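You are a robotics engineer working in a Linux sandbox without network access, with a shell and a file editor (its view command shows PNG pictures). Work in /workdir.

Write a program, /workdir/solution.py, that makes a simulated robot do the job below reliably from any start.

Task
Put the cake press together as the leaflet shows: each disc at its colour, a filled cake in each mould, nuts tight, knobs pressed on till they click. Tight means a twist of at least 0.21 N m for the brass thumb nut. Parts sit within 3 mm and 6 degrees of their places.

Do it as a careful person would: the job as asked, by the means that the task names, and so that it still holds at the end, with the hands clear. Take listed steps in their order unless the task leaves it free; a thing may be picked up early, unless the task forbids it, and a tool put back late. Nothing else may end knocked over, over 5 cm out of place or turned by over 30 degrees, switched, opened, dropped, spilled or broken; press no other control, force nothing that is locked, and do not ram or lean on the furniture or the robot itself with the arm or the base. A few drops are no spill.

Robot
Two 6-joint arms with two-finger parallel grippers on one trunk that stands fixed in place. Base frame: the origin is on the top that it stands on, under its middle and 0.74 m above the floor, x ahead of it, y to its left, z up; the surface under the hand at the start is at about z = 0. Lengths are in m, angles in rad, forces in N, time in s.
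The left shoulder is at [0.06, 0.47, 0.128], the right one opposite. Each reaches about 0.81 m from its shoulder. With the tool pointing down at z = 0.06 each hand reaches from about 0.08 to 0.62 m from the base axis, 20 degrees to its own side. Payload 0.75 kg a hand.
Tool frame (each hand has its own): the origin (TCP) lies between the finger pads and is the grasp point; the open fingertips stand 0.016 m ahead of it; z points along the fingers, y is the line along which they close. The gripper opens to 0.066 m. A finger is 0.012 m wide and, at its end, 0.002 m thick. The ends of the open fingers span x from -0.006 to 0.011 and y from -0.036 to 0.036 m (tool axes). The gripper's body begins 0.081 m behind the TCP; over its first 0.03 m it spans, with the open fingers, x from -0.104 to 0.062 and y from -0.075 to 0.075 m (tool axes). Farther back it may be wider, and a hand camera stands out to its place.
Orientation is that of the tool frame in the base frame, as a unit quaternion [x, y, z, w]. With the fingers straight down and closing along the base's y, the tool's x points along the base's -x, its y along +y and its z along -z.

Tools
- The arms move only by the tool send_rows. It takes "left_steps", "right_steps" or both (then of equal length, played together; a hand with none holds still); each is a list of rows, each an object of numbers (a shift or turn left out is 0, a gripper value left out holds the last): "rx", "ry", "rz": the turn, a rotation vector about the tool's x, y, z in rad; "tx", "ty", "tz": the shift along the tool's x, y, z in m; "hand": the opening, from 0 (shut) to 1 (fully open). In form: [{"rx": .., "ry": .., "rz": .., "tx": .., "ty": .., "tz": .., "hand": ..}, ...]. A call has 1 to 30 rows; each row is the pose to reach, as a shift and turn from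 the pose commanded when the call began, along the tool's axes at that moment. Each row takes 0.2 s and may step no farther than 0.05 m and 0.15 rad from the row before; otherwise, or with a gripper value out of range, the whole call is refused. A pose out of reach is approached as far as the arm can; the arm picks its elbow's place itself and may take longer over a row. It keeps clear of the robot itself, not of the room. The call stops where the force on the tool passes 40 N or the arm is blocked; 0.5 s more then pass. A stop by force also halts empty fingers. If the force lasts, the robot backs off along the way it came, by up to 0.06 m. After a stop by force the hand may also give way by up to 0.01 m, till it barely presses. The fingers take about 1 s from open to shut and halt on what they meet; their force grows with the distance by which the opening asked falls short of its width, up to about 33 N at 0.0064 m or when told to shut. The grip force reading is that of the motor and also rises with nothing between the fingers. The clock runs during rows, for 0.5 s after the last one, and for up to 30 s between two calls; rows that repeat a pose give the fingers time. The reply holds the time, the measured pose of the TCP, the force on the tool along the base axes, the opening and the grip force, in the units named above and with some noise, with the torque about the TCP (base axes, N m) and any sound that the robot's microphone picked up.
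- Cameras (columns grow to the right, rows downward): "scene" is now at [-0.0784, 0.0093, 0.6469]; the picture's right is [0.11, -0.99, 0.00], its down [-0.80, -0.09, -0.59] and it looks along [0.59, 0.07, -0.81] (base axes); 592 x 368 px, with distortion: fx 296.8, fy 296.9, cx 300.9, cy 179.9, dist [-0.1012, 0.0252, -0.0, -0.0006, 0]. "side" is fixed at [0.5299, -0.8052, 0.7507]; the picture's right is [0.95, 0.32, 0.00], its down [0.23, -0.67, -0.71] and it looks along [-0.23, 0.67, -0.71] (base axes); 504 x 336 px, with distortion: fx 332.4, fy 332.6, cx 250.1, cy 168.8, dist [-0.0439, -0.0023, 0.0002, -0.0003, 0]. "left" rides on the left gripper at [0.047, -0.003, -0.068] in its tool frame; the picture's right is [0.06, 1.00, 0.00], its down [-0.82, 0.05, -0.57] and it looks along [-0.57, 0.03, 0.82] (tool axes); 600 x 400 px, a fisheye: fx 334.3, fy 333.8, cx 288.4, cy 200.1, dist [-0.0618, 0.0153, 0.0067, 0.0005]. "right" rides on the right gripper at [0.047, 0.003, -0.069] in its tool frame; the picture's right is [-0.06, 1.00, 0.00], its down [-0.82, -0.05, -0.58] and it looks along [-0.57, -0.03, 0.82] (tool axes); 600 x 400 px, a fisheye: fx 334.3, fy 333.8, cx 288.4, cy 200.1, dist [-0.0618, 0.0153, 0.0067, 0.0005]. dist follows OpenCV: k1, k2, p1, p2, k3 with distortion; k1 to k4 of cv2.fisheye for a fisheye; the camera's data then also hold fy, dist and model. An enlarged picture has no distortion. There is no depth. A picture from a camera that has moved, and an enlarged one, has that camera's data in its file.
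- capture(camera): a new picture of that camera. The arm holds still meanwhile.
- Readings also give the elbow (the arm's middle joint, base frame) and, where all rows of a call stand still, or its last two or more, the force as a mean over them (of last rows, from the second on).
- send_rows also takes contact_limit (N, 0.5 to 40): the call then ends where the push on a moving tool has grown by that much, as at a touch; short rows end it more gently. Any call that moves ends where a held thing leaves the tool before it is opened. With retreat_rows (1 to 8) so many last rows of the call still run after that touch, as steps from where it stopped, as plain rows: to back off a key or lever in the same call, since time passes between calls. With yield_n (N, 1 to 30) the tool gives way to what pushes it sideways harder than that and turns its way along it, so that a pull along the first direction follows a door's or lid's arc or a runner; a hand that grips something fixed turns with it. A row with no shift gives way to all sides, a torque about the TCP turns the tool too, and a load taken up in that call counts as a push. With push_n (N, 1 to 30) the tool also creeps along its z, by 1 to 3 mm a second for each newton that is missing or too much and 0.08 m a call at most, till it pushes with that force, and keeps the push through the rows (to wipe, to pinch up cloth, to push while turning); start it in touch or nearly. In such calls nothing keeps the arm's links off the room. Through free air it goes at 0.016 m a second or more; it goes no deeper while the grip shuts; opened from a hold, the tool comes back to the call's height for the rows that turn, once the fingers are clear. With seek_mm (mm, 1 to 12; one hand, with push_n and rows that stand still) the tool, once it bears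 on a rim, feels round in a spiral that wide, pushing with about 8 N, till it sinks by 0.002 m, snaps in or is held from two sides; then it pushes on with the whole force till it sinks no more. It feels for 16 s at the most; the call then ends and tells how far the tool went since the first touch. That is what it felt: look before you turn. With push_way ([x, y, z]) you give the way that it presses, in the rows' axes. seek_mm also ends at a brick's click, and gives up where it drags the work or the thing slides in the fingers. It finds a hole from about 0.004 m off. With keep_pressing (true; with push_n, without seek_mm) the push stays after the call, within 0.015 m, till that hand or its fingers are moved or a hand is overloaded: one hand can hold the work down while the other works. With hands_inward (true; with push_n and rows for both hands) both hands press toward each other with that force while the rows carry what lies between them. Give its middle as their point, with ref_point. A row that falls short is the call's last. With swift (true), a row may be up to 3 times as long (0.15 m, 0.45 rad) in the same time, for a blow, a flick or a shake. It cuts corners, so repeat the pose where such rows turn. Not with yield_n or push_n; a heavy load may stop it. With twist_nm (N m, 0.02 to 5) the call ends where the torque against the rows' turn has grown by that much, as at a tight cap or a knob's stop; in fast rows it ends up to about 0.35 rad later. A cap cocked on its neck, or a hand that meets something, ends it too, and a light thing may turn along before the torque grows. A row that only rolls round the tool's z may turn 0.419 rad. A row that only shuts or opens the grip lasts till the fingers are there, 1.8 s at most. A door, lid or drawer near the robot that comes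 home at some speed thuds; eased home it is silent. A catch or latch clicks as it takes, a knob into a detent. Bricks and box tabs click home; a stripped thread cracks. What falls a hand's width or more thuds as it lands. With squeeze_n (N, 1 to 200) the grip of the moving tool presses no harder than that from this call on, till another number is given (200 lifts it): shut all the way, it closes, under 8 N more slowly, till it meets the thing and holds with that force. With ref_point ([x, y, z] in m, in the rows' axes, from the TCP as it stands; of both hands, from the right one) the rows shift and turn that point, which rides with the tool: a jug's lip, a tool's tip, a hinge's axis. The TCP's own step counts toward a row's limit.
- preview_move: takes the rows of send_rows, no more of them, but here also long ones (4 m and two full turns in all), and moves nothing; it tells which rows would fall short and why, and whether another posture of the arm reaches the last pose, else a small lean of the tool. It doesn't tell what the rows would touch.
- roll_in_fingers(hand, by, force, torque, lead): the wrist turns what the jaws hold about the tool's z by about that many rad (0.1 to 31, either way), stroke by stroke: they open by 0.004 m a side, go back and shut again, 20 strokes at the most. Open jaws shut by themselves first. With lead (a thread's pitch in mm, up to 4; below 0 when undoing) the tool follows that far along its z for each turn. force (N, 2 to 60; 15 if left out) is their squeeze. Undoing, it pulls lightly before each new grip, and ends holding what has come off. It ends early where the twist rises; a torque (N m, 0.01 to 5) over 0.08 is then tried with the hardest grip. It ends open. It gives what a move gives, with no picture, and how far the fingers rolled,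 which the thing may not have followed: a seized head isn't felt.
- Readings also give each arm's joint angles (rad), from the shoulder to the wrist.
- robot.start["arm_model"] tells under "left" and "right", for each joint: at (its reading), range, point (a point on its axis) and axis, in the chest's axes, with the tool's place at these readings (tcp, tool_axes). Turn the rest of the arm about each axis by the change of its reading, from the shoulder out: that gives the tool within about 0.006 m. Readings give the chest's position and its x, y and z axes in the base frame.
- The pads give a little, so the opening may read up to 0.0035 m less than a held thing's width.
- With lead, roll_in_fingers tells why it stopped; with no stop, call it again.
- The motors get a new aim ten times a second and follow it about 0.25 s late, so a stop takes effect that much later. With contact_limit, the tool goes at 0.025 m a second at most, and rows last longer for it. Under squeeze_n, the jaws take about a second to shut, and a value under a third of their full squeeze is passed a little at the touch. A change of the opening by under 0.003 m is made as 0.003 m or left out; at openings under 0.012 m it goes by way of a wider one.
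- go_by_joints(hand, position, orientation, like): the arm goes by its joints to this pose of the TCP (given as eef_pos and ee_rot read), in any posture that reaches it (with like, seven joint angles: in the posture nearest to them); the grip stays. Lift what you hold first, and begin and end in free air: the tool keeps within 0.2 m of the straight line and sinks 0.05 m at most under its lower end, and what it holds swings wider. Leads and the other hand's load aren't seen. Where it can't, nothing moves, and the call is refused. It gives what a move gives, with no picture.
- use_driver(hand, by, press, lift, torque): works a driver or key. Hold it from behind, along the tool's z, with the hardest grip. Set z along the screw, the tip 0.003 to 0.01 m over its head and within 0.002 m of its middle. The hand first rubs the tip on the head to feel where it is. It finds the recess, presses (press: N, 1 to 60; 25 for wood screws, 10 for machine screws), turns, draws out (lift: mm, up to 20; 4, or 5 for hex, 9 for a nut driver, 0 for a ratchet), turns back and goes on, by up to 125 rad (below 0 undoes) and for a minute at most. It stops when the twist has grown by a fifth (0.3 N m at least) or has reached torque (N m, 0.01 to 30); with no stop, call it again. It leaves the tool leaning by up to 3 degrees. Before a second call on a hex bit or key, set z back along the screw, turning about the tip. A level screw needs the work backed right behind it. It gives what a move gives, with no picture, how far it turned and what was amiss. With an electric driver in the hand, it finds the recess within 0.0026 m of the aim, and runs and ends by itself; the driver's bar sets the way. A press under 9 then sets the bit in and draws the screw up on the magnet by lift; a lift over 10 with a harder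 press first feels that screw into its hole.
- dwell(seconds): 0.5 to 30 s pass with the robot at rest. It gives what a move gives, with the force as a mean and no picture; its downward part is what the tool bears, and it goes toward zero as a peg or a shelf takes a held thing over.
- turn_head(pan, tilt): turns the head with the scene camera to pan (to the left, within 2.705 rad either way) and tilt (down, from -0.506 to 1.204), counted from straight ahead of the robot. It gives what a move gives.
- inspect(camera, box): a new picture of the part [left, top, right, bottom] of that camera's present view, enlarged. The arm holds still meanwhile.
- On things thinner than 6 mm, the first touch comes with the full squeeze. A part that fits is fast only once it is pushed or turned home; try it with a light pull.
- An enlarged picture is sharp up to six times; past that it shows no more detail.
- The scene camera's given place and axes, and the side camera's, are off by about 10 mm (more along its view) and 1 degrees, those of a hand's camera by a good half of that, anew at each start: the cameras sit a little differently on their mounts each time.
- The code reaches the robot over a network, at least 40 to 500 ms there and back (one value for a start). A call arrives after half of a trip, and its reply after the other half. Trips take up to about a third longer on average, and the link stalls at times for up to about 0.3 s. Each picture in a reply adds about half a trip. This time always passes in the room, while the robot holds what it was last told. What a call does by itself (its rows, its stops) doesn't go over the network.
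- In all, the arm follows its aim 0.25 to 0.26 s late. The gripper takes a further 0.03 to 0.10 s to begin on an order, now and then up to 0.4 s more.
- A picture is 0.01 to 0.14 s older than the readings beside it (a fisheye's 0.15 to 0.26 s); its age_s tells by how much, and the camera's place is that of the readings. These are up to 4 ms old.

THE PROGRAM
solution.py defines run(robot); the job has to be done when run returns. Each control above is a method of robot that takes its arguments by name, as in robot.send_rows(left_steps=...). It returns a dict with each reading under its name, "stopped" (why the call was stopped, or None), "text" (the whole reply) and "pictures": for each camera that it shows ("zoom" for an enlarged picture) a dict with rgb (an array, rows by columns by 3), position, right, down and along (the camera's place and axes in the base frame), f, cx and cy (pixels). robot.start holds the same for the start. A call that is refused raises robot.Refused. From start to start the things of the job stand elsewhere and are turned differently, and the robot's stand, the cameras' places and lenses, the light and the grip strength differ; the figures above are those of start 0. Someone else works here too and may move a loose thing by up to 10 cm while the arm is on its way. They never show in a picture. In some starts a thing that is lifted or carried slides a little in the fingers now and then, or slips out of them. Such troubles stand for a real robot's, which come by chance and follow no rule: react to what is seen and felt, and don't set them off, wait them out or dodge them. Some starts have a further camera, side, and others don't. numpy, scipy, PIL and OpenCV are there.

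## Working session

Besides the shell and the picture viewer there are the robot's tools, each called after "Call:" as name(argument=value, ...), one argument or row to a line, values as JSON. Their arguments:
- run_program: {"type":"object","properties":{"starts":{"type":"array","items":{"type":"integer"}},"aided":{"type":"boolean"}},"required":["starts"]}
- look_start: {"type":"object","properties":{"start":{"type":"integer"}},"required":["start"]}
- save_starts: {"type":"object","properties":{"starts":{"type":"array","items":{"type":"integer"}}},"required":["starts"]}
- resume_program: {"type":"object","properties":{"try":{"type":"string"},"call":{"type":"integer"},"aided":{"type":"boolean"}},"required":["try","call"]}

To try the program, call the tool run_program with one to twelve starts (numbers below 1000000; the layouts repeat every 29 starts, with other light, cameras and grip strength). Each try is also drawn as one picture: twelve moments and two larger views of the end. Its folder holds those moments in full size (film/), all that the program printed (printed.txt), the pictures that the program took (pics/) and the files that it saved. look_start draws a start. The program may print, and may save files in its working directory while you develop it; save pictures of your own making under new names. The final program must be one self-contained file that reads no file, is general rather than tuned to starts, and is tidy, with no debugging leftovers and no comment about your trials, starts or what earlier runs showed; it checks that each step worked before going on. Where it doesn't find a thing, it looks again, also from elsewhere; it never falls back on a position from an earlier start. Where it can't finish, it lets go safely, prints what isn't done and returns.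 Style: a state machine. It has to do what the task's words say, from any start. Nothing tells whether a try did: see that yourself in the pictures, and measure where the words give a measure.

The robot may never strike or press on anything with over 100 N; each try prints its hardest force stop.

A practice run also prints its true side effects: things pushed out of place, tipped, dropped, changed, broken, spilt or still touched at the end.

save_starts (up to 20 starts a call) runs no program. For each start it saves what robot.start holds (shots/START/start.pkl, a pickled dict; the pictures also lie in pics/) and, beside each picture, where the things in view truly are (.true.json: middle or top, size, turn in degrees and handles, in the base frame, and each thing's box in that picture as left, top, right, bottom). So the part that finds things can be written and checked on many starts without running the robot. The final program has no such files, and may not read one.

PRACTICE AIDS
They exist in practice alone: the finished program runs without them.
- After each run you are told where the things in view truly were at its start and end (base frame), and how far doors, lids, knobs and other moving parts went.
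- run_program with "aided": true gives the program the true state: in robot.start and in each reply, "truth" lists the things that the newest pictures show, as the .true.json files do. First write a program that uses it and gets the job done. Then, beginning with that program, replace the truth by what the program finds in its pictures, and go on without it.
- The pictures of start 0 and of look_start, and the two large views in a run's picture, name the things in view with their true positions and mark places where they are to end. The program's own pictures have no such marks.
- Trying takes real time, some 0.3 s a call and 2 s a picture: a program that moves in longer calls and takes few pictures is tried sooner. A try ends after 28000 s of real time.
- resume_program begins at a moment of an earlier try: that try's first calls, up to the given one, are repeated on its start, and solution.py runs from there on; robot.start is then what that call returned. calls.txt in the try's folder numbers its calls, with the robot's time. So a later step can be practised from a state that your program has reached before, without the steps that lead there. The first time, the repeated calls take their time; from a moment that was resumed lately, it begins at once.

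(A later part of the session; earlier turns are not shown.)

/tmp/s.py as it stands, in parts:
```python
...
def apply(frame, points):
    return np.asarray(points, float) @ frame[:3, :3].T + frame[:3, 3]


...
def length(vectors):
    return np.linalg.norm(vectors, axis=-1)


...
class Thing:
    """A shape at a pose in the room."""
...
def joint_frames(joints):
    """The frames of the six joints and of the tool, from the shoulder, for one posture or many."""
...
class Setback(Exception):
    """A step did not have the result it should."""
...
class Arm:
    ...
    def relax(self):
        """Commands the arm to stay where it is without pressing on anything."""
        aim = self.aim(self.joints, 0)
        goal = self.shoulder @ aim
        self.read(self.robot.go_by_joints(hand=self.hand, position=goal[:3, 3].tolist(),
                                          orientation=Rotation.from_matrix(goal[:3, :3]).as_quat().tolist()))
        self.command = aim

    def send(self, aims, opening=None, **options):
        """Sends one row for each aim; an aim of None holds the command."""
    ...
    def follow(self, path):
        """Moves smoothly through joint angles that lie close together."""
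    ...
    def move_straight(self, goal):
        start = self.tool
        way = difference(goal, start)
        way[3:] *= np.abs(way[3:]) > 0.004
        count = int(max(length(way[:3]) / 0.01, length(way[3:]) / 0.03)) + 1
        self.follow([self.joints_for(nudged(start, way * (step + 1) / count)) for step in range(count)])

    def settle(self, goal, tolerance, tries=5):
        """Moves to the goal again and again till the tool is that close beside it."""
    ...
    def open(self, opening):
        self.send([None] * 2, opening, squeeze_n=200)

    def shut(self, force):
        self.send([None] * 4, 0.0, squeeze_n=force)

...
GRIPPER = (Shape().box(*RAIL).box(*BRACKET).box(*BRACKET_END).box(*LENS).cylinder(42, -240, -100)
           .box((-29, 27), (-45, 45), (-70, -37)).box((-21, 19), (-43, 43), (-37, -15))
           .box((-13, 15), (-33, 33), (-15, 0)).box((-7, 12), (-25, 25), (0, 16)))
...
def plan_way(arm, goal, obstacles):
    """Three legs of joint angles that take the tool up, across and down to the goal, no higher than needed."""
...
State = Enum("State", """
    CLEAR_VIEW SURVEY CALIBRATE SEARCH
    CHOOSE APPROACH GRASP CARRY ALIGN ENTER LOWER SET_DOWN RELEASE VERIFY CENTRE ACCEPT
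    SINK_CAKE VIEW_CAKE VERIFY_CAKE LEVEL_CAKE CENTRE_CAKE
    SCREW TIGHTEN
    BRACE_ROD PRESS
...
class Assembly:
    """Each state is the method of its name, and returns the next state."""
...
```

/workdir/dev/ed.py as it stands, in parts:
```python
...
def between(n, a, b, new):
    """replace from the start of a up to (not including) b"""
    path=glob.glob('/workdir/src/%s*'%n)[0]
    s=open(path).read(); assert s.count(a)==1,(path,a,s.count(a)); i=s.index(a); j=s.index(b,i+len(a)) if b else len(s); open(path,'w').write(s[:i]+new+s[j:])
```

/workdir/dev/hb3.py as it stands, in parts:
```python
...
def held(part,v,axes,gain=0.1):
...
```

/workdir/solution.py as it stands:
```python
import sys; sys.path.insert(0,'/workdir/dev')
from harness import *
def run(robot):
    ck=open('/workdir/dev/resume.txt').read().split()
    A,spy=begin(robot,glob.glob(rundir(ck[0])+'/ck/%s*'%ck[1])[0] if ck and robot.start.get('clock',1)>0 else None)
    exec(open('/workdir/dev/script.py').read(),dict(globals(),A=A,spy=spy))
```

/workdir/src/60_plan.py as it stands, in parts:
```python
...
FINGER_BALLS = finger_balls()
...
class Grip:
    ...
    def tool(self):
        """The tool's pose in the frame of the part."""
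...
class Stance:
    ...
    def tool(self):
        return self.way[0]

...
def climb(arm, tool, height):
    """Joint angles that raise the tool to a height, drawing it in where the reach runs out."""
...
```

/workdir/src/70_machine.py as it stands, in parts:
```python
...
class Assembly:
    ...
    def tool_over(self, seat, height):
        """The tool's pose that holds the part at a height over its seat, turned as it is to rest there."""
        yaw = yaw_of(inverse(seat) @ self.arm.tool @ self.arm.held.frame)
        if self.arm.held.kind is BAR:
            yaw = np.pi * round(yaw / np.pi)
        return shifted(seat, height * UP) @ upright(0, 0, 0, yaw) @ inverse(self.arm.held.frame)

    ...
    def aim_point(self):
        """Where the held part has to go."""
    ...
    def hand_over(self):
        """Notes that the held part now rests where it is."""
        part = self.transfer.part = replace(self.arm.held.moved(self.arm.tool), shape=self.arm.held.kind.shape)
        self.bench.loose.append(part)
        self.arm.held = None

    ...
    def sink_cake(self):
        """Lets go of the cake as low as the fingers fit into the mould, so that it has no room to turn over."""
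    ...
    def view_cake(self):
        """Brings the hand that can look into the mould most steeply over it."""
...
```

```bash
cd /workdir/dev && cat ed.py && python - <<'E'
from ed import *
between('70','    def sink_cake(self):','    def view_cake(self):','''    def sink_cake(self):
        """Lets go of the cake as low as the fingers can open in the mould, so that it has no room to turn over."""
        arm, goal = self.arm, self.tool_over(self.aim_point(), 0)
        goal[2, 3] += CAKE.entry - 0.0055 - apply(goal, FINGER_BALLS[:, :3])[:, 2].min()
        arm.settle(goal, 0.8 * MM, 3)
        for _ in range(4):
            arm.open(arm.opening + 0.0025)
            arm.shut(CAKE.squeeze)
            if arm.opening < CAKE.width / 2:
                self.hand_over()
                arm.follow(climb(arm, arm.tool, arm.tool[2, 3] + 0.025))
                return State.VIEW_CAKE
            goal[2, 3] = arm.tool[2, 3] + 0.0015
            arm.move_straight(goal)
        raise Setback("the cake does not leave the fingers")

''')
E
python show.py sink_cake view_cake | head -40; cat ../src/60_plan.py
```

```text
import glob
def sub(n, old, new):
    path=glob.glob('/workdir/src/%s*'%n)[0]
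    s=open(path).read(); assert s.count(old)==1,(path,old[:70],s.count(old)); open(path,'w').write(s.replace(old,new))
def between(n, a, b, new):
    """replace from the start of a up to (not including) b"""
    path=glob.glob('/workdir/src/%s*'%n)[0]
    s=open(path).read(); assert s.count(a)==1,(path,a,s.count(a)); i=s.index(a); j=s.index(b,i+len(a)) if b else len(s); open(path,'w').write(s[:i]+new+s[j:])
# 70
    def sink_cake(self):
        """Lets go of the cake as low as the fingers can open in the mould, so that it has no room to turn over."""
        arm, goal = self.arm, self.tool_over(self.aim_point(), 0)
        goal[2, 3] += CAKE.entry - 0.0055 - apply(goal, FINGER_BALLS[:, :3])[:, 2].min()
        arm.settle(goal, 0.8 * MM, 3)
        for _ in range(4):
            arm.open(arm.opening + 0.0025)
            arm.shut(CAKE.squeeze)
            if arm.opening < CAKE.width / 2:
                self.hand_over()
                arm.follow(climb(arm, arm.tool, arm.tool[2, 3] + 0.025))
                return State.VIEW_CAKE
            goal[2, 3] = arm.tool[2, 3] + 0.0015
            arm.move_straight(goal)
        raise Setback("the cake does not leave the fingers")
# 70
    def view_cake(self):
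        """Brings the hand that can look into the mould most steeply over it."""
        mould = self.receiver()
        stance = easiest_pick(self.arms, mould, self.bench.all_but(mould, self.transfer.part))
        if stance is None:
            raise Setback("no hand gets over the mould")
        self.stance = stance
        self.use(stance.arm)
        self.arm.open(stance.opening)
        self.travel(self.arm, shifted(stance.gate, 0.025 * UP))
        return State.VERIFY_CAKE


# ---------------------------------------------------------------------------
# Planning grasps and ways
# ---------------------------------------------------------------------------

DOWNWARD = np.diag([-1.0, 1.0, -1.0])
PAD = np.array([0.002, 0.0, 0.012])   # the middle of what the fingers grip with, in the tool's frame
TIP = 0.0158
TIP_MIDDLE = np.array([0.0033, 0.0, TIP])
AMPLE = 0.016                         # more clearance than this is no better
HOVER = 0.025
EASY_REACH = 0.56                     # farther out the arm no longer keeps its height well
DETOUR = 4.0                          # what setting a part down on the way costs
LEANS = np.arange(-30, 41, 10) * DEG   # of the tool against a part's axis
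ALL_LEANS = np.arange(-170, 181, 10) * DEG
BRACE_PAD = np.array([0.002, 0.0, 0.005])
BRACE_LEAN = 83 * DEG
BRACE_HEIGHT = 0.127                  # of the pads, with the fingers just over the bar


def finger_balls():
    """Balls on the skin of one finger, with y counted from the inner face of its tip."""
    heights = (-60, -48, -37, -15, 15)
    sides = ((-29, -27, -20.6, -12.8, -1.7), (27, 27, 18.7, 14.4, 8.3), (6, 6, 6, 4, 1), (28, 28, 26, 16, 1.5))
    balls = []
    for z in (15, 10, 4, -3, -10, -18, -27, -37, -48, -60):
        back, front, inner, outer = (np.interp(z, heights, side) for side in sides)
        for x in np.linspace(back, front, int((front - back) / 9) + 2):
            balls += [(x, y, z, 0.8) for y in np.linspace(inner, outer, int((outer - inner) / 12) + 2)]
    return np.array(balls) * MM


FINGER_BALLS = finger_balls()
RAIL = ((-32, 31), (-75, 75), (-102, -70))
BRACKET = ((-102, -30), (-24, 24), (-140, -84))
BRACKET_END = ((-120, -90), (-24, 24), (-140, -98))
LENS = ((28, 62), (-15, 15), (-100, -65))
HAND_BALLS = np.vstack([balls_in(*RAIL, 12), balls_in(*BRACKET, 14), balls_in(*BRACKET_END, 14), balls_in(*LENS, 9),
                        np.array([(0, 0, z, 42) for z in (-130, -165, -200)]) * MM])
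ARM_FOOT = Shape().cylinder(112, -128, -42)   # what the robot keeps its hand out of, from the shoulder
GRIPPER = (Shape().box(*RAIL).box(*BRACKET).box(*BRACKET_END).box(*LENS).cylinder(42, -240, -100)
           .box((-29, 27), (-45, 45), (-70, -37)).box((-21, 19), (-43, 43), (-37, -15))
           .box((-13, 15), (-33, 33), (-15, 0)).box((-7, 12), (-25, 25), (0, 16)))


def gripper_balls(opening):
    finger = FINGER_BALLS + (0, opening / 2, 0, 0)
    return np.vstack([finger, finger * (1, -1, 1, 1), HAND_BALLS])


def clearances(arm, postures, balls, obstacles, floor=0):
    """How far balls that ride on the tool, and the forearm, stay from the obstacles."""
    frames = arm.base @ joint_frames(postures)
    tools, elbows, wrists = frames[:, 6], frames[:, None, 2, :3, 3], frames[:, None, 4, :3, 3]
    forearms = wrists + np.linspace(0.1, 1, 8)[:, None] * (elbows - wrists)
    centres = np.hstack([balls[:, :3] @ tools[:, :3, :3].transpose(0, 2, 1) + tools[:, None, :3, 3], forearms])
    radii = np.r_[balls[:, 3], np.full(8, 0.042)]
    heights = centres[..., 2] - radii - floor
    gaps = np.where((radii > 0.005) | (heights < MM), heights, 2 * AMPLE)
    middles = centres.mean(0)
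    sweeps = length(centres - middles).max(0) + radii
    for thing in obstacles:
        near = thing.distance(middles) < sweeps + 2 * AMPLE
        if near.any():
            gaps[:, near] = np.minimum(gaps[:, near], thing.distance(centres[:, near]) - radii[near])
    return np.minimum(gaps.min(1), 2 * AMPLE)


def wrists_at(arm, tools):
    """Where the wrist is, from the shoulder, for poses of the tool."""
    return ((inverse(arm.base) @ tools) @ (0, 0, -HAND, 1))[..., :3]


def within_reach(arm, tools):
    """Which poses of the tool the arm can take."""
    wrists = wrists_at(arm, tools)
    joints, (low, high) = arm.joints_for(tools), arm.limits
    return (length(wrists) < REACH) & (length(wrists[..., :2]) > 0.1) & ((low < joints) & (joints < high)).all(-1)


@dataclass(frozen=True)
class Grip:
    """How a kind of part is held: at a lean against its axis, as usual or across its widest piece."""

    kind: Kind
    lean: float = 0.0
    wide: bool = False

    @property
    def width(self):
        return 2 * self.kind.ring[0] if self.wide else self.kind.width

    @cached_property
    def tool(self):
        """The tool's pose in the frame of the part."""
        kind = self.kind
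        pad, height = PAD * (kind is not NUT, 0, 1), kind.middle[2] if self.wide else kind.hold + TIP - PAD[2]
        if abs(self.lean) > np.pi / 2:
            height = min(height, kind.height - 0.008)
        across = upright(0, 0, height, np.pi / 2 * (kind is BAR))
        return across @ pose(rotation([0, -self.lean, 0]) @ DOWNWARD) @ pose(place=-pad)


def grips_on(part):
    grips = [Grip(part.kind, lean) for lean in (ALL_LEANS if part.fallen else LEANS)]
    if part.kind is PLUNGER:
        grips += [replace(grip, wide=True) for grip in grips[::2] if abs(grip.lean) > 60 * DEG]
    return grips


def lean_cost(lean):
    return abs(lean) * (1 + 2 * abs(lean))


@dataclass
class Stance:
    """A pose of the tool at a part, and the poses that lead away from it into free air."""

    arm: Arm
    way: np.ndarray
    opening: float
    cost: float

    @property
    def tool(self):
        return self.way[0]

    @property
    def gate(self):
        return self.way[-1]


def upward(tool, rise):
    return [shifted(tool, z * UP) for z in (0, 0.012, 0.006 + rise / 2, rise)]


def best_stance(arm, ways, openings, obstacles):
    """Of the ways to a part, the one with the most room and the least strain on the arm, or None."""
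    ways = np.array(ways)
    ways = ways[within_reach(arm, ways).all(1) & (ways[:, 0, 2, 2] < 0)]
    if not len(ways):
        return None
    postures = arm.joints_for(ways)
    stretch = np.maximum(length(wrists_at(arm, ways)).mean(1) - EASY_REACH, 0) / 0.015
    slant = np.arccos(np.minimum(-ways[:, 0, 2, 2], 1))
    strain = 0.25 * np.abs(postures[:, 0, 5]) + 0.5 * np.abs(postures[:, 0, 3]) + stretch ** 2 + 2.5 * lean_cost(slant)
    best = None
    for narrowing, opening in enumerate(np.minimum(openings, FULL_OPENING)):
        if best is None or best.cost > 2 * narrowing:
            joints, balls = postures.reshape(-1, 6), gripper_balls(opening)
            room = np.minimum(clearances(arm, joints - arm.geometry.zeros, balls, [Thing(ARM_FOOT, arm.base)], -1),
                              clearances(arm, joints, balls, obstacles)).reshape(len(ways), -1)
            costs = strain + 2 * narrowing + 12 * np.maximum(1 - room[:, 1:].min(1) / AMPLE, 0) ** 2
            costs[room.min(1) < 0.001] = np.inf
            if costs.min() < (best.cost if best else np.inf):
                best = Stance(arm, ways[costs.argmin()], opening, costs.min())
    return best


def headings(kind):
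    """The turns about a part's axis that leave it looking the same."""
    return [upright(0, 0, 0, angle * DEG) for angle in range(0, 360, 180 if kind is BAR else 10)]


def pick_stance(arm, part, grip, obstacles):
    kind = part.kind
    rise = max(kind.height - kind.hold, part.fallen * kind.width / 2) + HOVER
    ways = [upward(part.frame @ heading @ grip.tool, rise) for heading in headings(kind)]
    return best_stance(arm, ways, grip.width + np.array([0.014, 0.007]), obstacles)


def place_stance(arm, grip, goal, final, obstacles):
    """The stance that puts a part at the goal, as the arm holds it or else as that grip would."""
    kind, tool = grip.kind, inverse(arm.held.frame) if arm.held else grip.tool
    goal = shifted(goal, final * kind.fall * UP)
    rise = kind.entry + 0.012 - goal[2, 3] if final else HOVER
    ways = [upward(goal @ heading @ tool, rise) for heading in headings(kind)]
    return best_stance(arm, ways, grip.width + np.array([0.012, 0.007]), obstacles)


def easiest_pick(arms, part, obstacles):
    """The best stance of either arm at a part, or None."""
    stances = [(pick_stance(arm, part, grip, obstacles), grip.lean) for grip in grips_on(part) for arm in arms]
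    return min(stances, key=lambda pair: pair[0].cost + 10 * lean_cost(pair[1]) if pair[0] else np.inf)[0]


def brace_stance(arm, bench, index):
    """How the arm holds a plunger's rod from the front, with its fingertips just over the bar."""
    turn = rotation([0, -BRACE_LEAN, 0]) @ DOWNWARD
    way = [pose(turn, shift - turn @ BRACE_PAD) for shift in ((0, 0, 0), (-0.012, 0, 0.012), (-0.03, 0, 0.02))]
    ways = [bench.plate.frame @ upright(0, STATIONS[index] * MM, BRACE_HEIGHT, heading) @ way
            for heading in span(25 * DEG, 5 * DEG)]
    return best_stance(arm, ways, [0.03], bench.all_but(bench.seated[PLUNGER, index], bench.seated[BAR, 0]))


@dataclass
class Transfer:
    """One trip of a part in one hand: to its seat (final), or to a free spot for a new grip."""

    part: Thing
    grip: Grip
    pick: Stance
    goal: np.ndarray
    final: bool
    cost: float
    brace: Stance = None


def with_brace(things, brace):
    return things + [Thing(GRIPPER, brace.tool)] if brace else things


def perched(part, seat):
    """Whether a nut or a knob rests on its stud or rod already."""
    return part.kind.perch > 0 and part.tilt < COCKED and length(part.place - seat[:3, 3]) < part.kind.perch + 0.005


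def free_spots(bench, part, arms, reach, wanted, count):
    """Places on the table with the wanted room round them, and about within that reach of the arms."""
    spots = np.array(list(itertools.product(np.arange(0.04, 0.6, 0.01), span(0.52, 0.01), [0.005])))
    room = np.min([thing.distance(spots) for thing in bench.all_but(part)], 0)
    stretch = np.max([length(spots[:, :2] - arm.shoulder[:2, 3]) for arm in arms], 0)
    costs = np.where(room > 0.042, np.maximum(stretch, reach) - 2 * np.minimum(room, wanted), np.inf)
    chosen = []
    while len(chosen) < count and costs.min() < np.inf:
        chosen.append(spots[costs.argmin()] * (1, 1, 0))
        costs[length(spots - chosen[-1]) < 0.7 * wanted] = np.inf
    return chosen


def stopovers(arms, bench, part):
    """Poses in which the part can be set down for a new grip: for the other arm, or to turn it up step by step."""
    frames = [upright(*spot) for spot in free_spots(bench, part, arms, 0.54, 0.075, 6)]
    for arm in arms if part.fallen else ():
        for spot in free_spots(bench, part, [arm], 0.33, 0.13, 2):
            frames += part.kind.resting_poses(spot, 60)
    return [frame for frame in frames if all(
        thing.distance(part_balls(replace(part, frame=frame))[:, :3]).min() > 0.008 for thing in bench.all_but(part))]


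def resting_place(arms, bench, transfer):
    """Where the part of a transfer can best be put down again: where it was taken from, or at a free spot."""
    part = transfer.part

    def cost(frame):
        stance = place_stance(transfer.pick.arm, transfer.grip, frame, False, bench.things)
        return stance.cost + DETOUR * (frame is not part.frame) if stance else np.inf

    if part.kind in (CAKE, BAR):
        return part.frame
    frames = [part.frame] * (not bench.on_plate(part)) + stopovers(arms, bench, part)
    return min(frames, key=cost, default=part.frame)


def plan_transfer(arms, bench, parts, index, failures):
    """The first trip of the cheapest way for one of the parts to its seat, or None.

    failures counts how often each grip has gone wrong with each arm.
    """
    kind = parts[0].kind
    seat = bench.seat_of(kind, index)
    parts = [part for part in parts if length(part.place[:2] - seat[:2, 3]) < 0.03] or parts
    braces = {arm: brace_stance(other, bench, index) for arm, other in (arms, arms[::-1]) if kind is KNOB}

    @cache
    def seating(grip, arm):
        if grip.lean not in LEANS or (kind is NUT and grip.lean) or (kind is KNOB and not braces[arm]):
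            return None
        stance = place_stance(arm, grip, seat, True, with_brace(bench.things, braces.get(arm)))
        return stance and replace(stance, cost=stance.cost + 7 * (kind is not CAKE) * lean_cost(grip.lean))

    def first_trip(part, stops):
        frames, options = [part.frame, *stops, seat], list(itertools.product(grips_on(part), arms))
        stances = []
        for frame in frames:
            if frame is seat or (frame is part.frame and perched(part, seat)):
                stances.append([seating(*option) for option in options])
            else:
                stances.append([pick_stance(arm, replace(part, frame=frame), grip, bench.all_but(part))
                                for grip, arm in options])
            if not any(stances[0]):
                return None
        costs = np.array([[stance.cost + failures[grip, arm] + 3 * grip.wide if stance else np.inf
                           for stance, (grip, arm) in zip(row, options)] for row in stances])
        trips = costs[:, None] + costs + DETOUR
        (cost, *_), (stop, *_) = dijkstra(trips.min(-1), indices=len(stops) + 1, return_predecessors=True)
        if cost == np.inf:
            return None
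        choice = trips[0, stop].argmin()
        (grip, arm), final = options[choice], frames[stop] is seat
        return Transfer(part, grip, stances[0][choice], frames[stop], final, cost - DETOUR,
                        braces.get(arm) if final else None)

    def cheapest(transfers):
        return min(filter(None, transfers), key=lambda transfer: transfer.cost, default=None)

    best = cheapest(first_trip(part, []) for part in parts)
    if kind in (CAKE, BAR) or (best and best.cost < DETOUR + 0.5):
        return best
    return cheapest(first_trip(part, stopovers(arms, bench, part)) for part in parts)


def climb(arm, tool, height):
    """Joint angles that raise the tool to a height, drawing it in where the reach runs out."""
    postures = []
    for z in np.linspace(0, max(height - tool[2, 3], 0), 12):
        local = inverse(arm.base) @ shifted(tool, z * UP)
        wrist = apply(local, -HAND * UP)
        excess = length(wrist[:2]) - np.sqrt(max(REACH ** 2 - wrist[2] ** 2, 0.01))
        postures.append(joints_at(shifted(local, -max(excess, 0) * unit(wrist * (1, 1, 0)))))
    return np.array(postures)


def plan_way(arm, goal, obstacles):
    """Three legs of joint angles that take the tool up, across and down to the goal, no higher than needed."""
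    start = arm.tool
    balls = gripper_balls(arm.opening)
    if arm.held:
        balls = np.vstack([balls, part_balls(arm.held)])
    ways = []
    for height in np.arange(max(start[2, 3], goal[2, 3]), 0.4, 0.015):
        up, down = climb(arm, start, height), climb(arm, goal, height)[::-1]
        across = np.linspace(up[-1], down[0], int(np.abs(down[0] - up[-1]).max() / 0.02) + 2)
        room = clearances(arm, across, balls, obstacles)
        ends = clearances(arm, np.vstack([up, down]), balls, obstacles)
        ways.append((min(room.min(), ends.min() + AMPLE), (up, across, down)))
        if room.min() > 1.2 * AMPLE:
            break
    room, way = max(ways, key=lambda way: way[0])
    if room < 0.006:
        raise Setback(f"no clear way for the {arm.hand} arm")
    return way
```

```bash
cd /workdir/dev && cat > dropscript.py <<'E'
import random
_rnd=random.Random(os.getcwd()); _done=set()
_P=dict(disc=0.3,mould=0.35,cake=0.45,plunger=0.6,bar=0.8,nut=0.6,knob=0.4)
def _patch(_rnd=_rnd,_done=_done,_P=_P,spy=spy):
    _travel=Assembly.travel
    def travel(self,arm,goal,legs=3):
        if self.state is State.CARRY and legs==2 and self.job not in _done:
            _done.add(self.job)
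            if _rnd.random()<_P[self.job[0].name]:
                hands=[Thing(GRIPPER,o.tool) for o in self.arms if o is not arm]
                arm.relax(); up,across,down=plan_way(arm,goal,self.bench.things+hands)
                far=length(joint_frames(across)[:,6,:2,3]-joint_frames(across[0])[6,:2,3])
                k=int(np.searchsorted(far,min(_rnd.uniform(0,0.09),0.5*far[-1])))
                arm.follow(np.vstack([up,across[:k+1]]))
                at=(arm.tool@arm.held.frame)[:3,3]
                arm.open(arm.opening+0.006); arm.send([None]*3); arm.shut(arm.held.kind.squeeze)
                log('DROP',self.job[0].name,'at',f1(at*1000),'->',[(t['name'],f1(np.array(t['centre'])*1000),t['tilt']) for t in spy.last.get('truth') or [] if self.job[0].name in t['name']])
                raise Setback('FORCED DROP of the '+self.job[0].name)
        _travel(self,arm,goal,legs)
    Assembly.travel=travel
_patch()
go(A,spy,lambda A:A.job and A.setbacks[A.job]>=6)
E
cp dropscript.py script.py; python build.py /tmp/s.py
```

```text
2431 lines
```

Call:
run_program(
  starts=[0,1,3,4],
  aided=true,
)

```text
start 0: the program ran to its end; ended at 452 s after 262 calls; force stops 0; side effects: none; picture: runs/059_start0/film.png
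truly, at the start (base frame, m): red pattern disc middle [0.432, 0.083, 0.007], turned -97.0 degrees; tall ring mould middle [0.248, 0.365, 0.025], turned -105.0 degrees; filled cake middle [0.334, -0.429, 0.017], turned -94.0 degrees; plunger middle [0.3, -0.319, 0.057], turned 101.0 degrees; yellow pattern disc middle [0.472, 0.236, 0.007], turned 8.0 degrees; tall ring mould middle [0.451, 0.395, 0.025], turned 86.0 degrees; filled cake middle [0.409, -0.434, 0.017], turned -24.0 degrees; plunger middle [0.435, -0.232, 0.057], turned 94.0 degrees; green pattern disc middle [0.28, 0.243, 0.007], turned -75.0 degrees; tall ring mould middle [0.483, 0.315, 0.025], turned -84.0 degrees; filled cake middle [0.484, -0.439, 0.017], turned 46.0 degrees; plunger middle [0.429, -0.101, 0.057], turned -151.0 degrees; guide bar middle [0.208, -0.035, 0.006], turned -90.0 degrees; black knob middle [0.194, 0.19, 0.014], turned -74.0 degrees; black knob middle [0.121, 0.198, 0.014], turned 167.0 degrees; black knob middle [0.171, 0.265, 0.014], turned -103.0 degrees
truly, at the end (base frame, m): red pattern disc middle [0.3, 0.048, 0.023], turned -83.0 degrees; tall ring mould middle [0.248, 0.365, 0.025], turned -105.0 degrees; filled cake middle [0.334, -0.429, 0.017], turned -94.0 degrees; plunger middle [0.3, -0.319, 0.057], turned 101.0 degrees; yellow pattern disc middle [0.3, -0.034, 0.023], turned 8.0 degrees; tall ring mould middle [0.451, 0.395, 0.025], turned 86.0 degrees; filled cake middle [0.409, -0.434, 0.017], turned -24.0 degrees; plunger middle [0.435, -0.232, 0.057], turned 94.0 degrees; green pattern disc middle [0.294, -0.123, 0.028], turned -124.0 degrees; tall ring mould middle [0.483, 0.315, 0.025], turned -84.0 degrees; filled cake middle [0.484, -0.439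, 0.017], turned 46.0 degrees; plunger middle [0.429, -0.101, 0.057], turned -151.0 degrees; guide bar middle [0.208, -0.035, 0.006], turned -90.0 degrees; black knob middle [0.194, 0.19, 0.014], turned -74.0 degrees; black knob middle [0.121, 0.198, 0.014], turned 167.0 degrees; black knob middle [0.171, 0.265, 0.014], turned -103.0 degrees
Setback in CARRY: FORCED DROP of the disc
Setback in VERIFY: the disc does not sit in its place
Setback in CHOOSE: no disc can be taken
Setback in CHOOSE: no disc can be taken
Setback in CHOOSE: no disc can be taken
Setback in CHOOSE: no disc can be taken

start 1: the program ran to its end; ended at 1487 s after 715 calls; force stops 0; side effects: none; picture: runs/059_start1/film.png
truly, at the start (base frame, m): red pattern disc middle [0.44, 0.087, 0.007], turned -108.0 degrees; tall ring mould middle [0.314, 0.372, 0.025], turned -97.0 degrees; filled cake middle [0.279, -0.364, 0.017], turned -85.0 degrees; plunger middle [0.428, -0.189, 0.057], turned 39.0 degrees; yellow pattern disc middle [0.459, 0.282, 0.007], turned -58.0 degrees; tall ring mould middle [0.399, 0.373, 0.025], turned 87.0 degrees; filled cake middle [0.353, -0.358, 0.017], turned -15.0 degrees; plunger middle [0.137, -0.091, 0.057], turned -99.0 degrees; green pattern disc middle [0.372, 0.281, 0.007], turned -112.0 degrees; tall ring mould middle [0.59, 0.286, 0.025], turned -105.0 degrees; filled cake middle [0.428, -0.351, 0.017], turned 55.0 degrees; plunger middle [0.539, -0.326, 0.057], turned -134.0 degrees; guide bar middle [0.208, 0.03, 0.006], turned -90.0 degrees; black knob middle [0.112, 0.168, 0.014], turned -59.0 degrees; black knob middle [0.214, 0.274, 0.014], turned -115.0 degrees; black knob middle [0.098, 0.343, 0.014], turned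 29.0 degrees
truly, at the end (base frame, m): red pattern disc middle [0.301, 0.097, 0.023], turned -65.0 degrees; tall ring mould middle [0.302, 0.097, 0.041], turned -127.0 degrees; filled cake middle [0.301, 0.014, 0.043], turned -34.0 degrees; plunger middle [0.301, 0.014, 0.113], turned -161.0 degrees; yellow pattern disc middle [0.3, 0.015, 0.023], turned -95.0 degrees; tall ring mould middle [0.301, 0.015, 0.041], turned 47.0 degrees; filled cake middle [0.302, 0.097, 0.043], turned 35.0 degrees; plunger middle [0.301, 0.097, 0.113], turned -79.0 degrees; green pattern disc middle [0.301, -0.067, 0.023], turned -165.0 degrees; tall ring mould middle [0.302, -0.067, 0.041], turned -75.0 degrees; filled cake middle [0.303, -0.067, 0.043], turned 107.0 degrees; plunger middle [0.303, -0.067, 0.113], turned -103.0 degrees; guide bar middle [0.225, 0.016, 0.016], turned -88.0 degrees; black knob middle [0.112, 0.168, 0.014], turned -59.0 degrees; black knob middle [0.214, 0.274, 0.014], turned -115.0 degrees; black knob middle [0.098, 0.343, 0.014], turned 29.0 degrees
Setback in CARRY: FORCED DROP of the disc
Setback in CARRY: FORCED DROP of the mould
Setback in APPROACH: the mould is not where it was
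Setback in CARRY: FORCED DROP of the bar
Setback in CHOOSE: no bar can be taken
Setback in CHOOSE: no bar can be taken
Setback in CHOOSE: no bar can be taken
Setback in CHOOSE: no bar can be taken
Setback in CHOOSE: no bar can be taken

start 3: the program ran to its end; ended at 460 s after 209 calls; force stops 0; side effects: none; picture: runs/059_start3/film.png
truly, at the start (base frame, m): red pattern disc middle [0.367, 0.238, 0.007], turned -98.0 degrees; tall ring mould middle [0.27, 0.36, 0.025], turned 88.0 degrees; filled cake middle [0.329, -0.391, 0.017], turned -100.0 degrees; plunger middle [0.12, 0.042, 0.057], turned 84.0 degrees; yellow pattern disc middle [0.398, 0.12, 0.007], turned 101.0 degrees; tall ring mould middle [0.386, 0.349, 0.025], turned -37.0 degrees; filled cake middle [0.403, -0.403, 0.017], turned -30.0 degrees; plunger middle [0.131, -0.143, 0.057], turned 51.0 degrees; green pattern disc middle [0.231, 0.243, 0.007], turned -79.0 degrees; tall ring mould middle [0.456, 0.259, 0.025], turned 93.0 degrees; filled cake middle [0.477, -0.416, 0.017], turned 40.0 degrees; plunger middle [0.445, -0.08, 0.057], turned 21.0 degrees; guide bar middle [0.208, 0.027, 0.006], turned -90.0 degrees; black knob middle [0.116, 0.135, 0.014], turned -9.0 degrees; black knob middle [0.087, 0.239, 0.014], turned 152.0 degrees; black knob middle [0.174, 0.345, 0.014], turned 65.0 degrees
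truly, at the end (base frame, m): red pattern disc middle [0.3, 0.048, 0.023], turned 22.0 degrees; tall ring mould middle [0.27, 0.36, 0.025], turned 88.0 degrees; filled cake middle [0.329, -0.391, 0.017], turned -100.0 degrees; plunger middle [0.12, 0.042, 0.057], turned 84.0 degrees; yellow pattern disc middle [0.3, -0.034, 0.023], turned 81.0 degrees; tall ring mould middle [0.386, 0.349, 0.025], turned -37.0 degrees; filled cake middle [0.403, -0.403, 0.017], turned -30.0 degrees; plunger middle [0.131, -0.143, 0.057], turned 51.0 degrees; green pattern disc middle [0.238, 0.189, 0.014], turned -72.0 degrees; tall ring mould middle [0.456, 0.259, 0.025], turned 93.0 degrees; filled cake middle [0.477, -0.416, 0.017], turned 40.0 degrees; plunger middle [0.445, -0.08, 0.057], turned 21.0 degrees; guide bar middle [0.208, 0.027, 0.006], turned -90.0 degrees; black knob middle [0.116, 0.135, 0.014], turned -9.0 degrees; black knob middle [0.087, 0.239, 0.014], turned 152.0 degrees; black knob middle [0.174, 0.345, 0.014], turned 65.0 degrees
Setback in CARRY: FORCED DROP of the disc
Setback in CHOOSE: no disc can be taken
Setback in CHOOSE: no disc can be taken

start 4: the program ran to its end; ended at 3162 s after 1676 calls; force stops 0; side effects: none; picture: runs/059_start4/film.png
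truly, at the start (base frame, m): red pattern disc middle [0.406, 0.193, 0.007], turned -88.0 degrees; tall ring mould middle [0.26, 0.318, 0.025], turned 111.0 degrees; filled cake middle [0.328, -0.425, 0.017], turned -97.0 degrees; plunger middle [0.347, -0.314, 0.057], turned -105.0 degrees; yellow pattern disc middle [0.493, 0.271, 0.007], turned -44.0 degrees; tall ring mould middle [0.373, 0.302, 0.025], turned -90.0 degrees; filled cake middle [0.402, -0.434, 0.017], turned -27.0 degrees; plunger middle [0.098, -0.295, 0.057], turned -3.0 degrees; green pattern disc middle [0.295, 0.173, 0.007], turned -105.0 degrees; tall ring mould middle [0.374, 0.424, 0.025], turned 74.0 degrees; filled cake middle [0.477, -0.442, 0.017], turned 43.0 degrees; plunger middle [0.395, -0.177, 0.057], turned -150.0 degrees; guide bar middle [0.188, -0.047, 0.006], turned 86.0 degrees; black knob middle [0.225, 0.225, 0.014], turned -110.0 degrees; black knob middle [0.123, 0.179, 0.014], turned 96.0 degrees; black knob middle [0.038, 0.295, 0.014], turned -23.0 degrees
truly, at the end (base frame, m): tall ring mould middle [0.301, -0.117, 0.041], turned -128.0 degrees; filled cake middle [0.301, -0.117, 0.043], turned -171.0 degrees; plunger middle [0.301, -0.116, 0.113], turned 29.0 degrees; tall ring mould middle [0.3, 0.047, 0.041], turned -116.0 degrees; filled cake middle [0.301, -0.036, 0.043], turned 15.0 degrees; plunger middle [0.3, -0.034, 0.113], turned -15.0 degrees; green pattern disc middle [0.301, -0.117, 0.023], turned -126.0 degrees; tall ring mould middle [0.3, -0.034, 0.041], turned 124.0 degrees; filled cake middle [0.299, 0.047, 0.043], turned -43.0 degrees; plunger middle [0.3, 0.047, 0.113], turned -130.0 degrees; guide bar middle [0.3, -0.035, 0.108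], turned 90.0 degrees; black knob middle [0.3, -0.034, 0.171], turned -140.0 degrees; black knob middle [0.301, -0.116, 0.171], turned -73.0 degrees; black knob middle [0.3, 0.047, 0.171], turned 27.0 degrees; brass thumb nut middle [0.3, -0.173, 0.123], turned -137.0 degrees; brass thumb nut middle [0.3, 0.103, 0.123], turned 121.0 degrees
Setback in CARRY: FORCED DROP of the disc
Setback in CARRY: the left arm was stopped: stopped in row 7 (left hand): the held thing left the tool; the commanded pose is now the measured one
Setback in CARRY: the left arm was stopped: stopped in row 10 (left hand): the held thing left the tool; the commanded pose is now the measured one
Setback in CARRY: FORCED DROP of the cake
Setback in CARRY: FORCED DROP of the cake
Setback in CARRY: FORCED DROP of the cake
Setback in VERIFY_CAKE: the cake does not lie right in its mould
Setback in CARRY: FORCED DROP of the plunger
Setback in CARRY: FORCED DROP of the bar
Setback in CARRY: FORCED DROP of the nut
Setback in CARRY: FORCED DROP of the nut
Setback in CARRY: FORCED DROP of the knob
```

```bash
cd /workdir/dev; for s in 0 1 3 4; do echo == $s; grep -a "^DROP\|^!!" ../runs/059_start$s/log.txt | cut -c1-330; done
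```

```text
== 0
DROP disc at [366.9 57.1 110.2] -> [('red pattern disc', '[376.0 57.0 7.0]', 0), ('yellow pattern disc', '[472.0 236.0 7.0]', 0), ('green pattern disc', '[280.0 243.0 7.0]', 0)]
!! Setback in CARRY: FORCED DROP of the disc
!! Setback in VERIFY: the disc does not sit in its place
!! Setback in CHOOSE: no disc can be taken
!! Setback in CHOOSE: no disc can be taken
!! Setback in CHOOSE: no disc can be taken
!! Setback in CHOOSE: no disc can be taken
== 1
DROP disc at [397.3 80.7 81.0] -> [('red pattern disc', '[398.0 81.0 7.0]', 0), ('yellow pattern disc', '[459.0 282.0 7.0]', 0), ('green pattern disc', '[372.0 281.0 7.0]', 0)]
!! Setback in CARRY: FORCED DROP of the disc
DROP mould at [321.3 352.7 149.9] -> [('tall ring mould', '[336.0 382.0 25.0]', 0), ('tall ring mould', '[400.0 373.0 25.0]', 0), ('tall ring mould', '[590.0 286.0 25.0]', 0)]
!! Setback in CARRY: FORCED DROP of the mould
!! Setback in APPROACH: the mould is not where it was
DROP bar at [251.0 19.6 195.9] -> [('guide bar', '[225.0 16.0 16.0]', 90)]
!! Setback in CARRY: FORCED DROP of the bar
!! Setback in CHOOSE: no bar can be taken
!! Setback in CHOOSE: no bar can be taken
!! Setback in CHOOSE: no bar can be taken
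!! Setback in CHOOSE: no bar can be taken
!! Setback in CHOOSE: no bar can be taken
== 3
DROP disc at [233.5 191.4 64.9] -> [('red pattern disc', '[300.0 48.0 23.0]', 0), ('yellow pattern disc', '[300.0 -34.0 23.0]', 0), ('green pattern disc', '[238.0 189.0 14.0]', 18)]
!! Setback in CARRY: FORCED DROP of the disc
!! Setback in CHOOSE: no disc can be taken
!! Setback in CHOOSE: no disc can be taken
== 4
DROP disc at [368.9 129.0 139.8] -> [('red pattern disc', '[370.0 128.0 7.0]', 0), ('yellow pattern disc', '[493.0 271.0 7.0]', 0), ('green pattern disc', '[295.0 173.0 7.0]', 0)]
!! Setback in CARRY: FORCED DROP of the disc
!! Setback in CARRY: the left arm was stopped: stopped in row 7 (left hand): the held thing left the tool; the commanded pose is now the measured one
!! Setback in CARRY: the left arm was stopped: stopped in row 10 (left hand): the held thing left the tool; the commanded pose is now the measured one
DROP cake at [355.5 -390.4 120.5] -> [('filled cake', '[356.0 -392.0 22.0]', 17), ('filled cake', '[402.0 -433.0 17.0]', 0), ('filled cake', '[477.0 -442.0 17.0]', 0)]
!! Setback in CARRY: FORCED DROP of the cake
DROP cake at [404.3 -427.2 137.2] -> [('filled cake', '[356.0 -392.0 22.0]', 17), ('filled cake', '[412.0 -422.0 17.0]', 0), ('filled cake', '[300.0 46.0 43.0]', 0)]
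!! Setback in CARRY: FORCED DROP of the cake
DROP cake at [366.3 -319.6 156.8] -> [('filled cake', '[481.0 -573.0 13.0]', 180), ('filled cake', '[301.0 -36.0 43.0]', 0), ('filled cake', '[300.0 46.0 43.0]', 0)]
!! Setback in CARRY: FORCED DROP of the cake
!! Setback in VERIFY_CAKE: the cake does not lie right in its mould
DROP plunger at [349.8 -291.9 153.9] -> [('plunger', '[327.0 -207.0 24.0]', 92), ('plunger', '[300.0 -35.0 113.0]', 0), ('plunger', '[300.0 46.0 113.0]', 0)]
!! Setback in CARRY: FORCED DROP of the plunger
DROP bar at [198.4 -43.6 194.7] -> [('guide bar', '[200.0 -45.0 6.0]', 0)]
!! Setback in CARRY: FORCED DROP of the bar
DROP nut at [93.4 -56.9 176.5] -> []
!! Setback in CARRY: FORCED DROP of the nut
DROP nut at [127.9 32.9 53.6] -> []
!! Setback in CARRY: FORCED DROP of the nut
DROP knob at [327.2 453.3 283.6] -> [('black knob', '[221.0 215.0 14.0]', 0), ('black knob', '[281.0 292.0 16.0]', 90), ('black knob', '[38.0 295.0 14.0]', 0)]
!! Setback in CARRY: FORCED DROP of the knob
```

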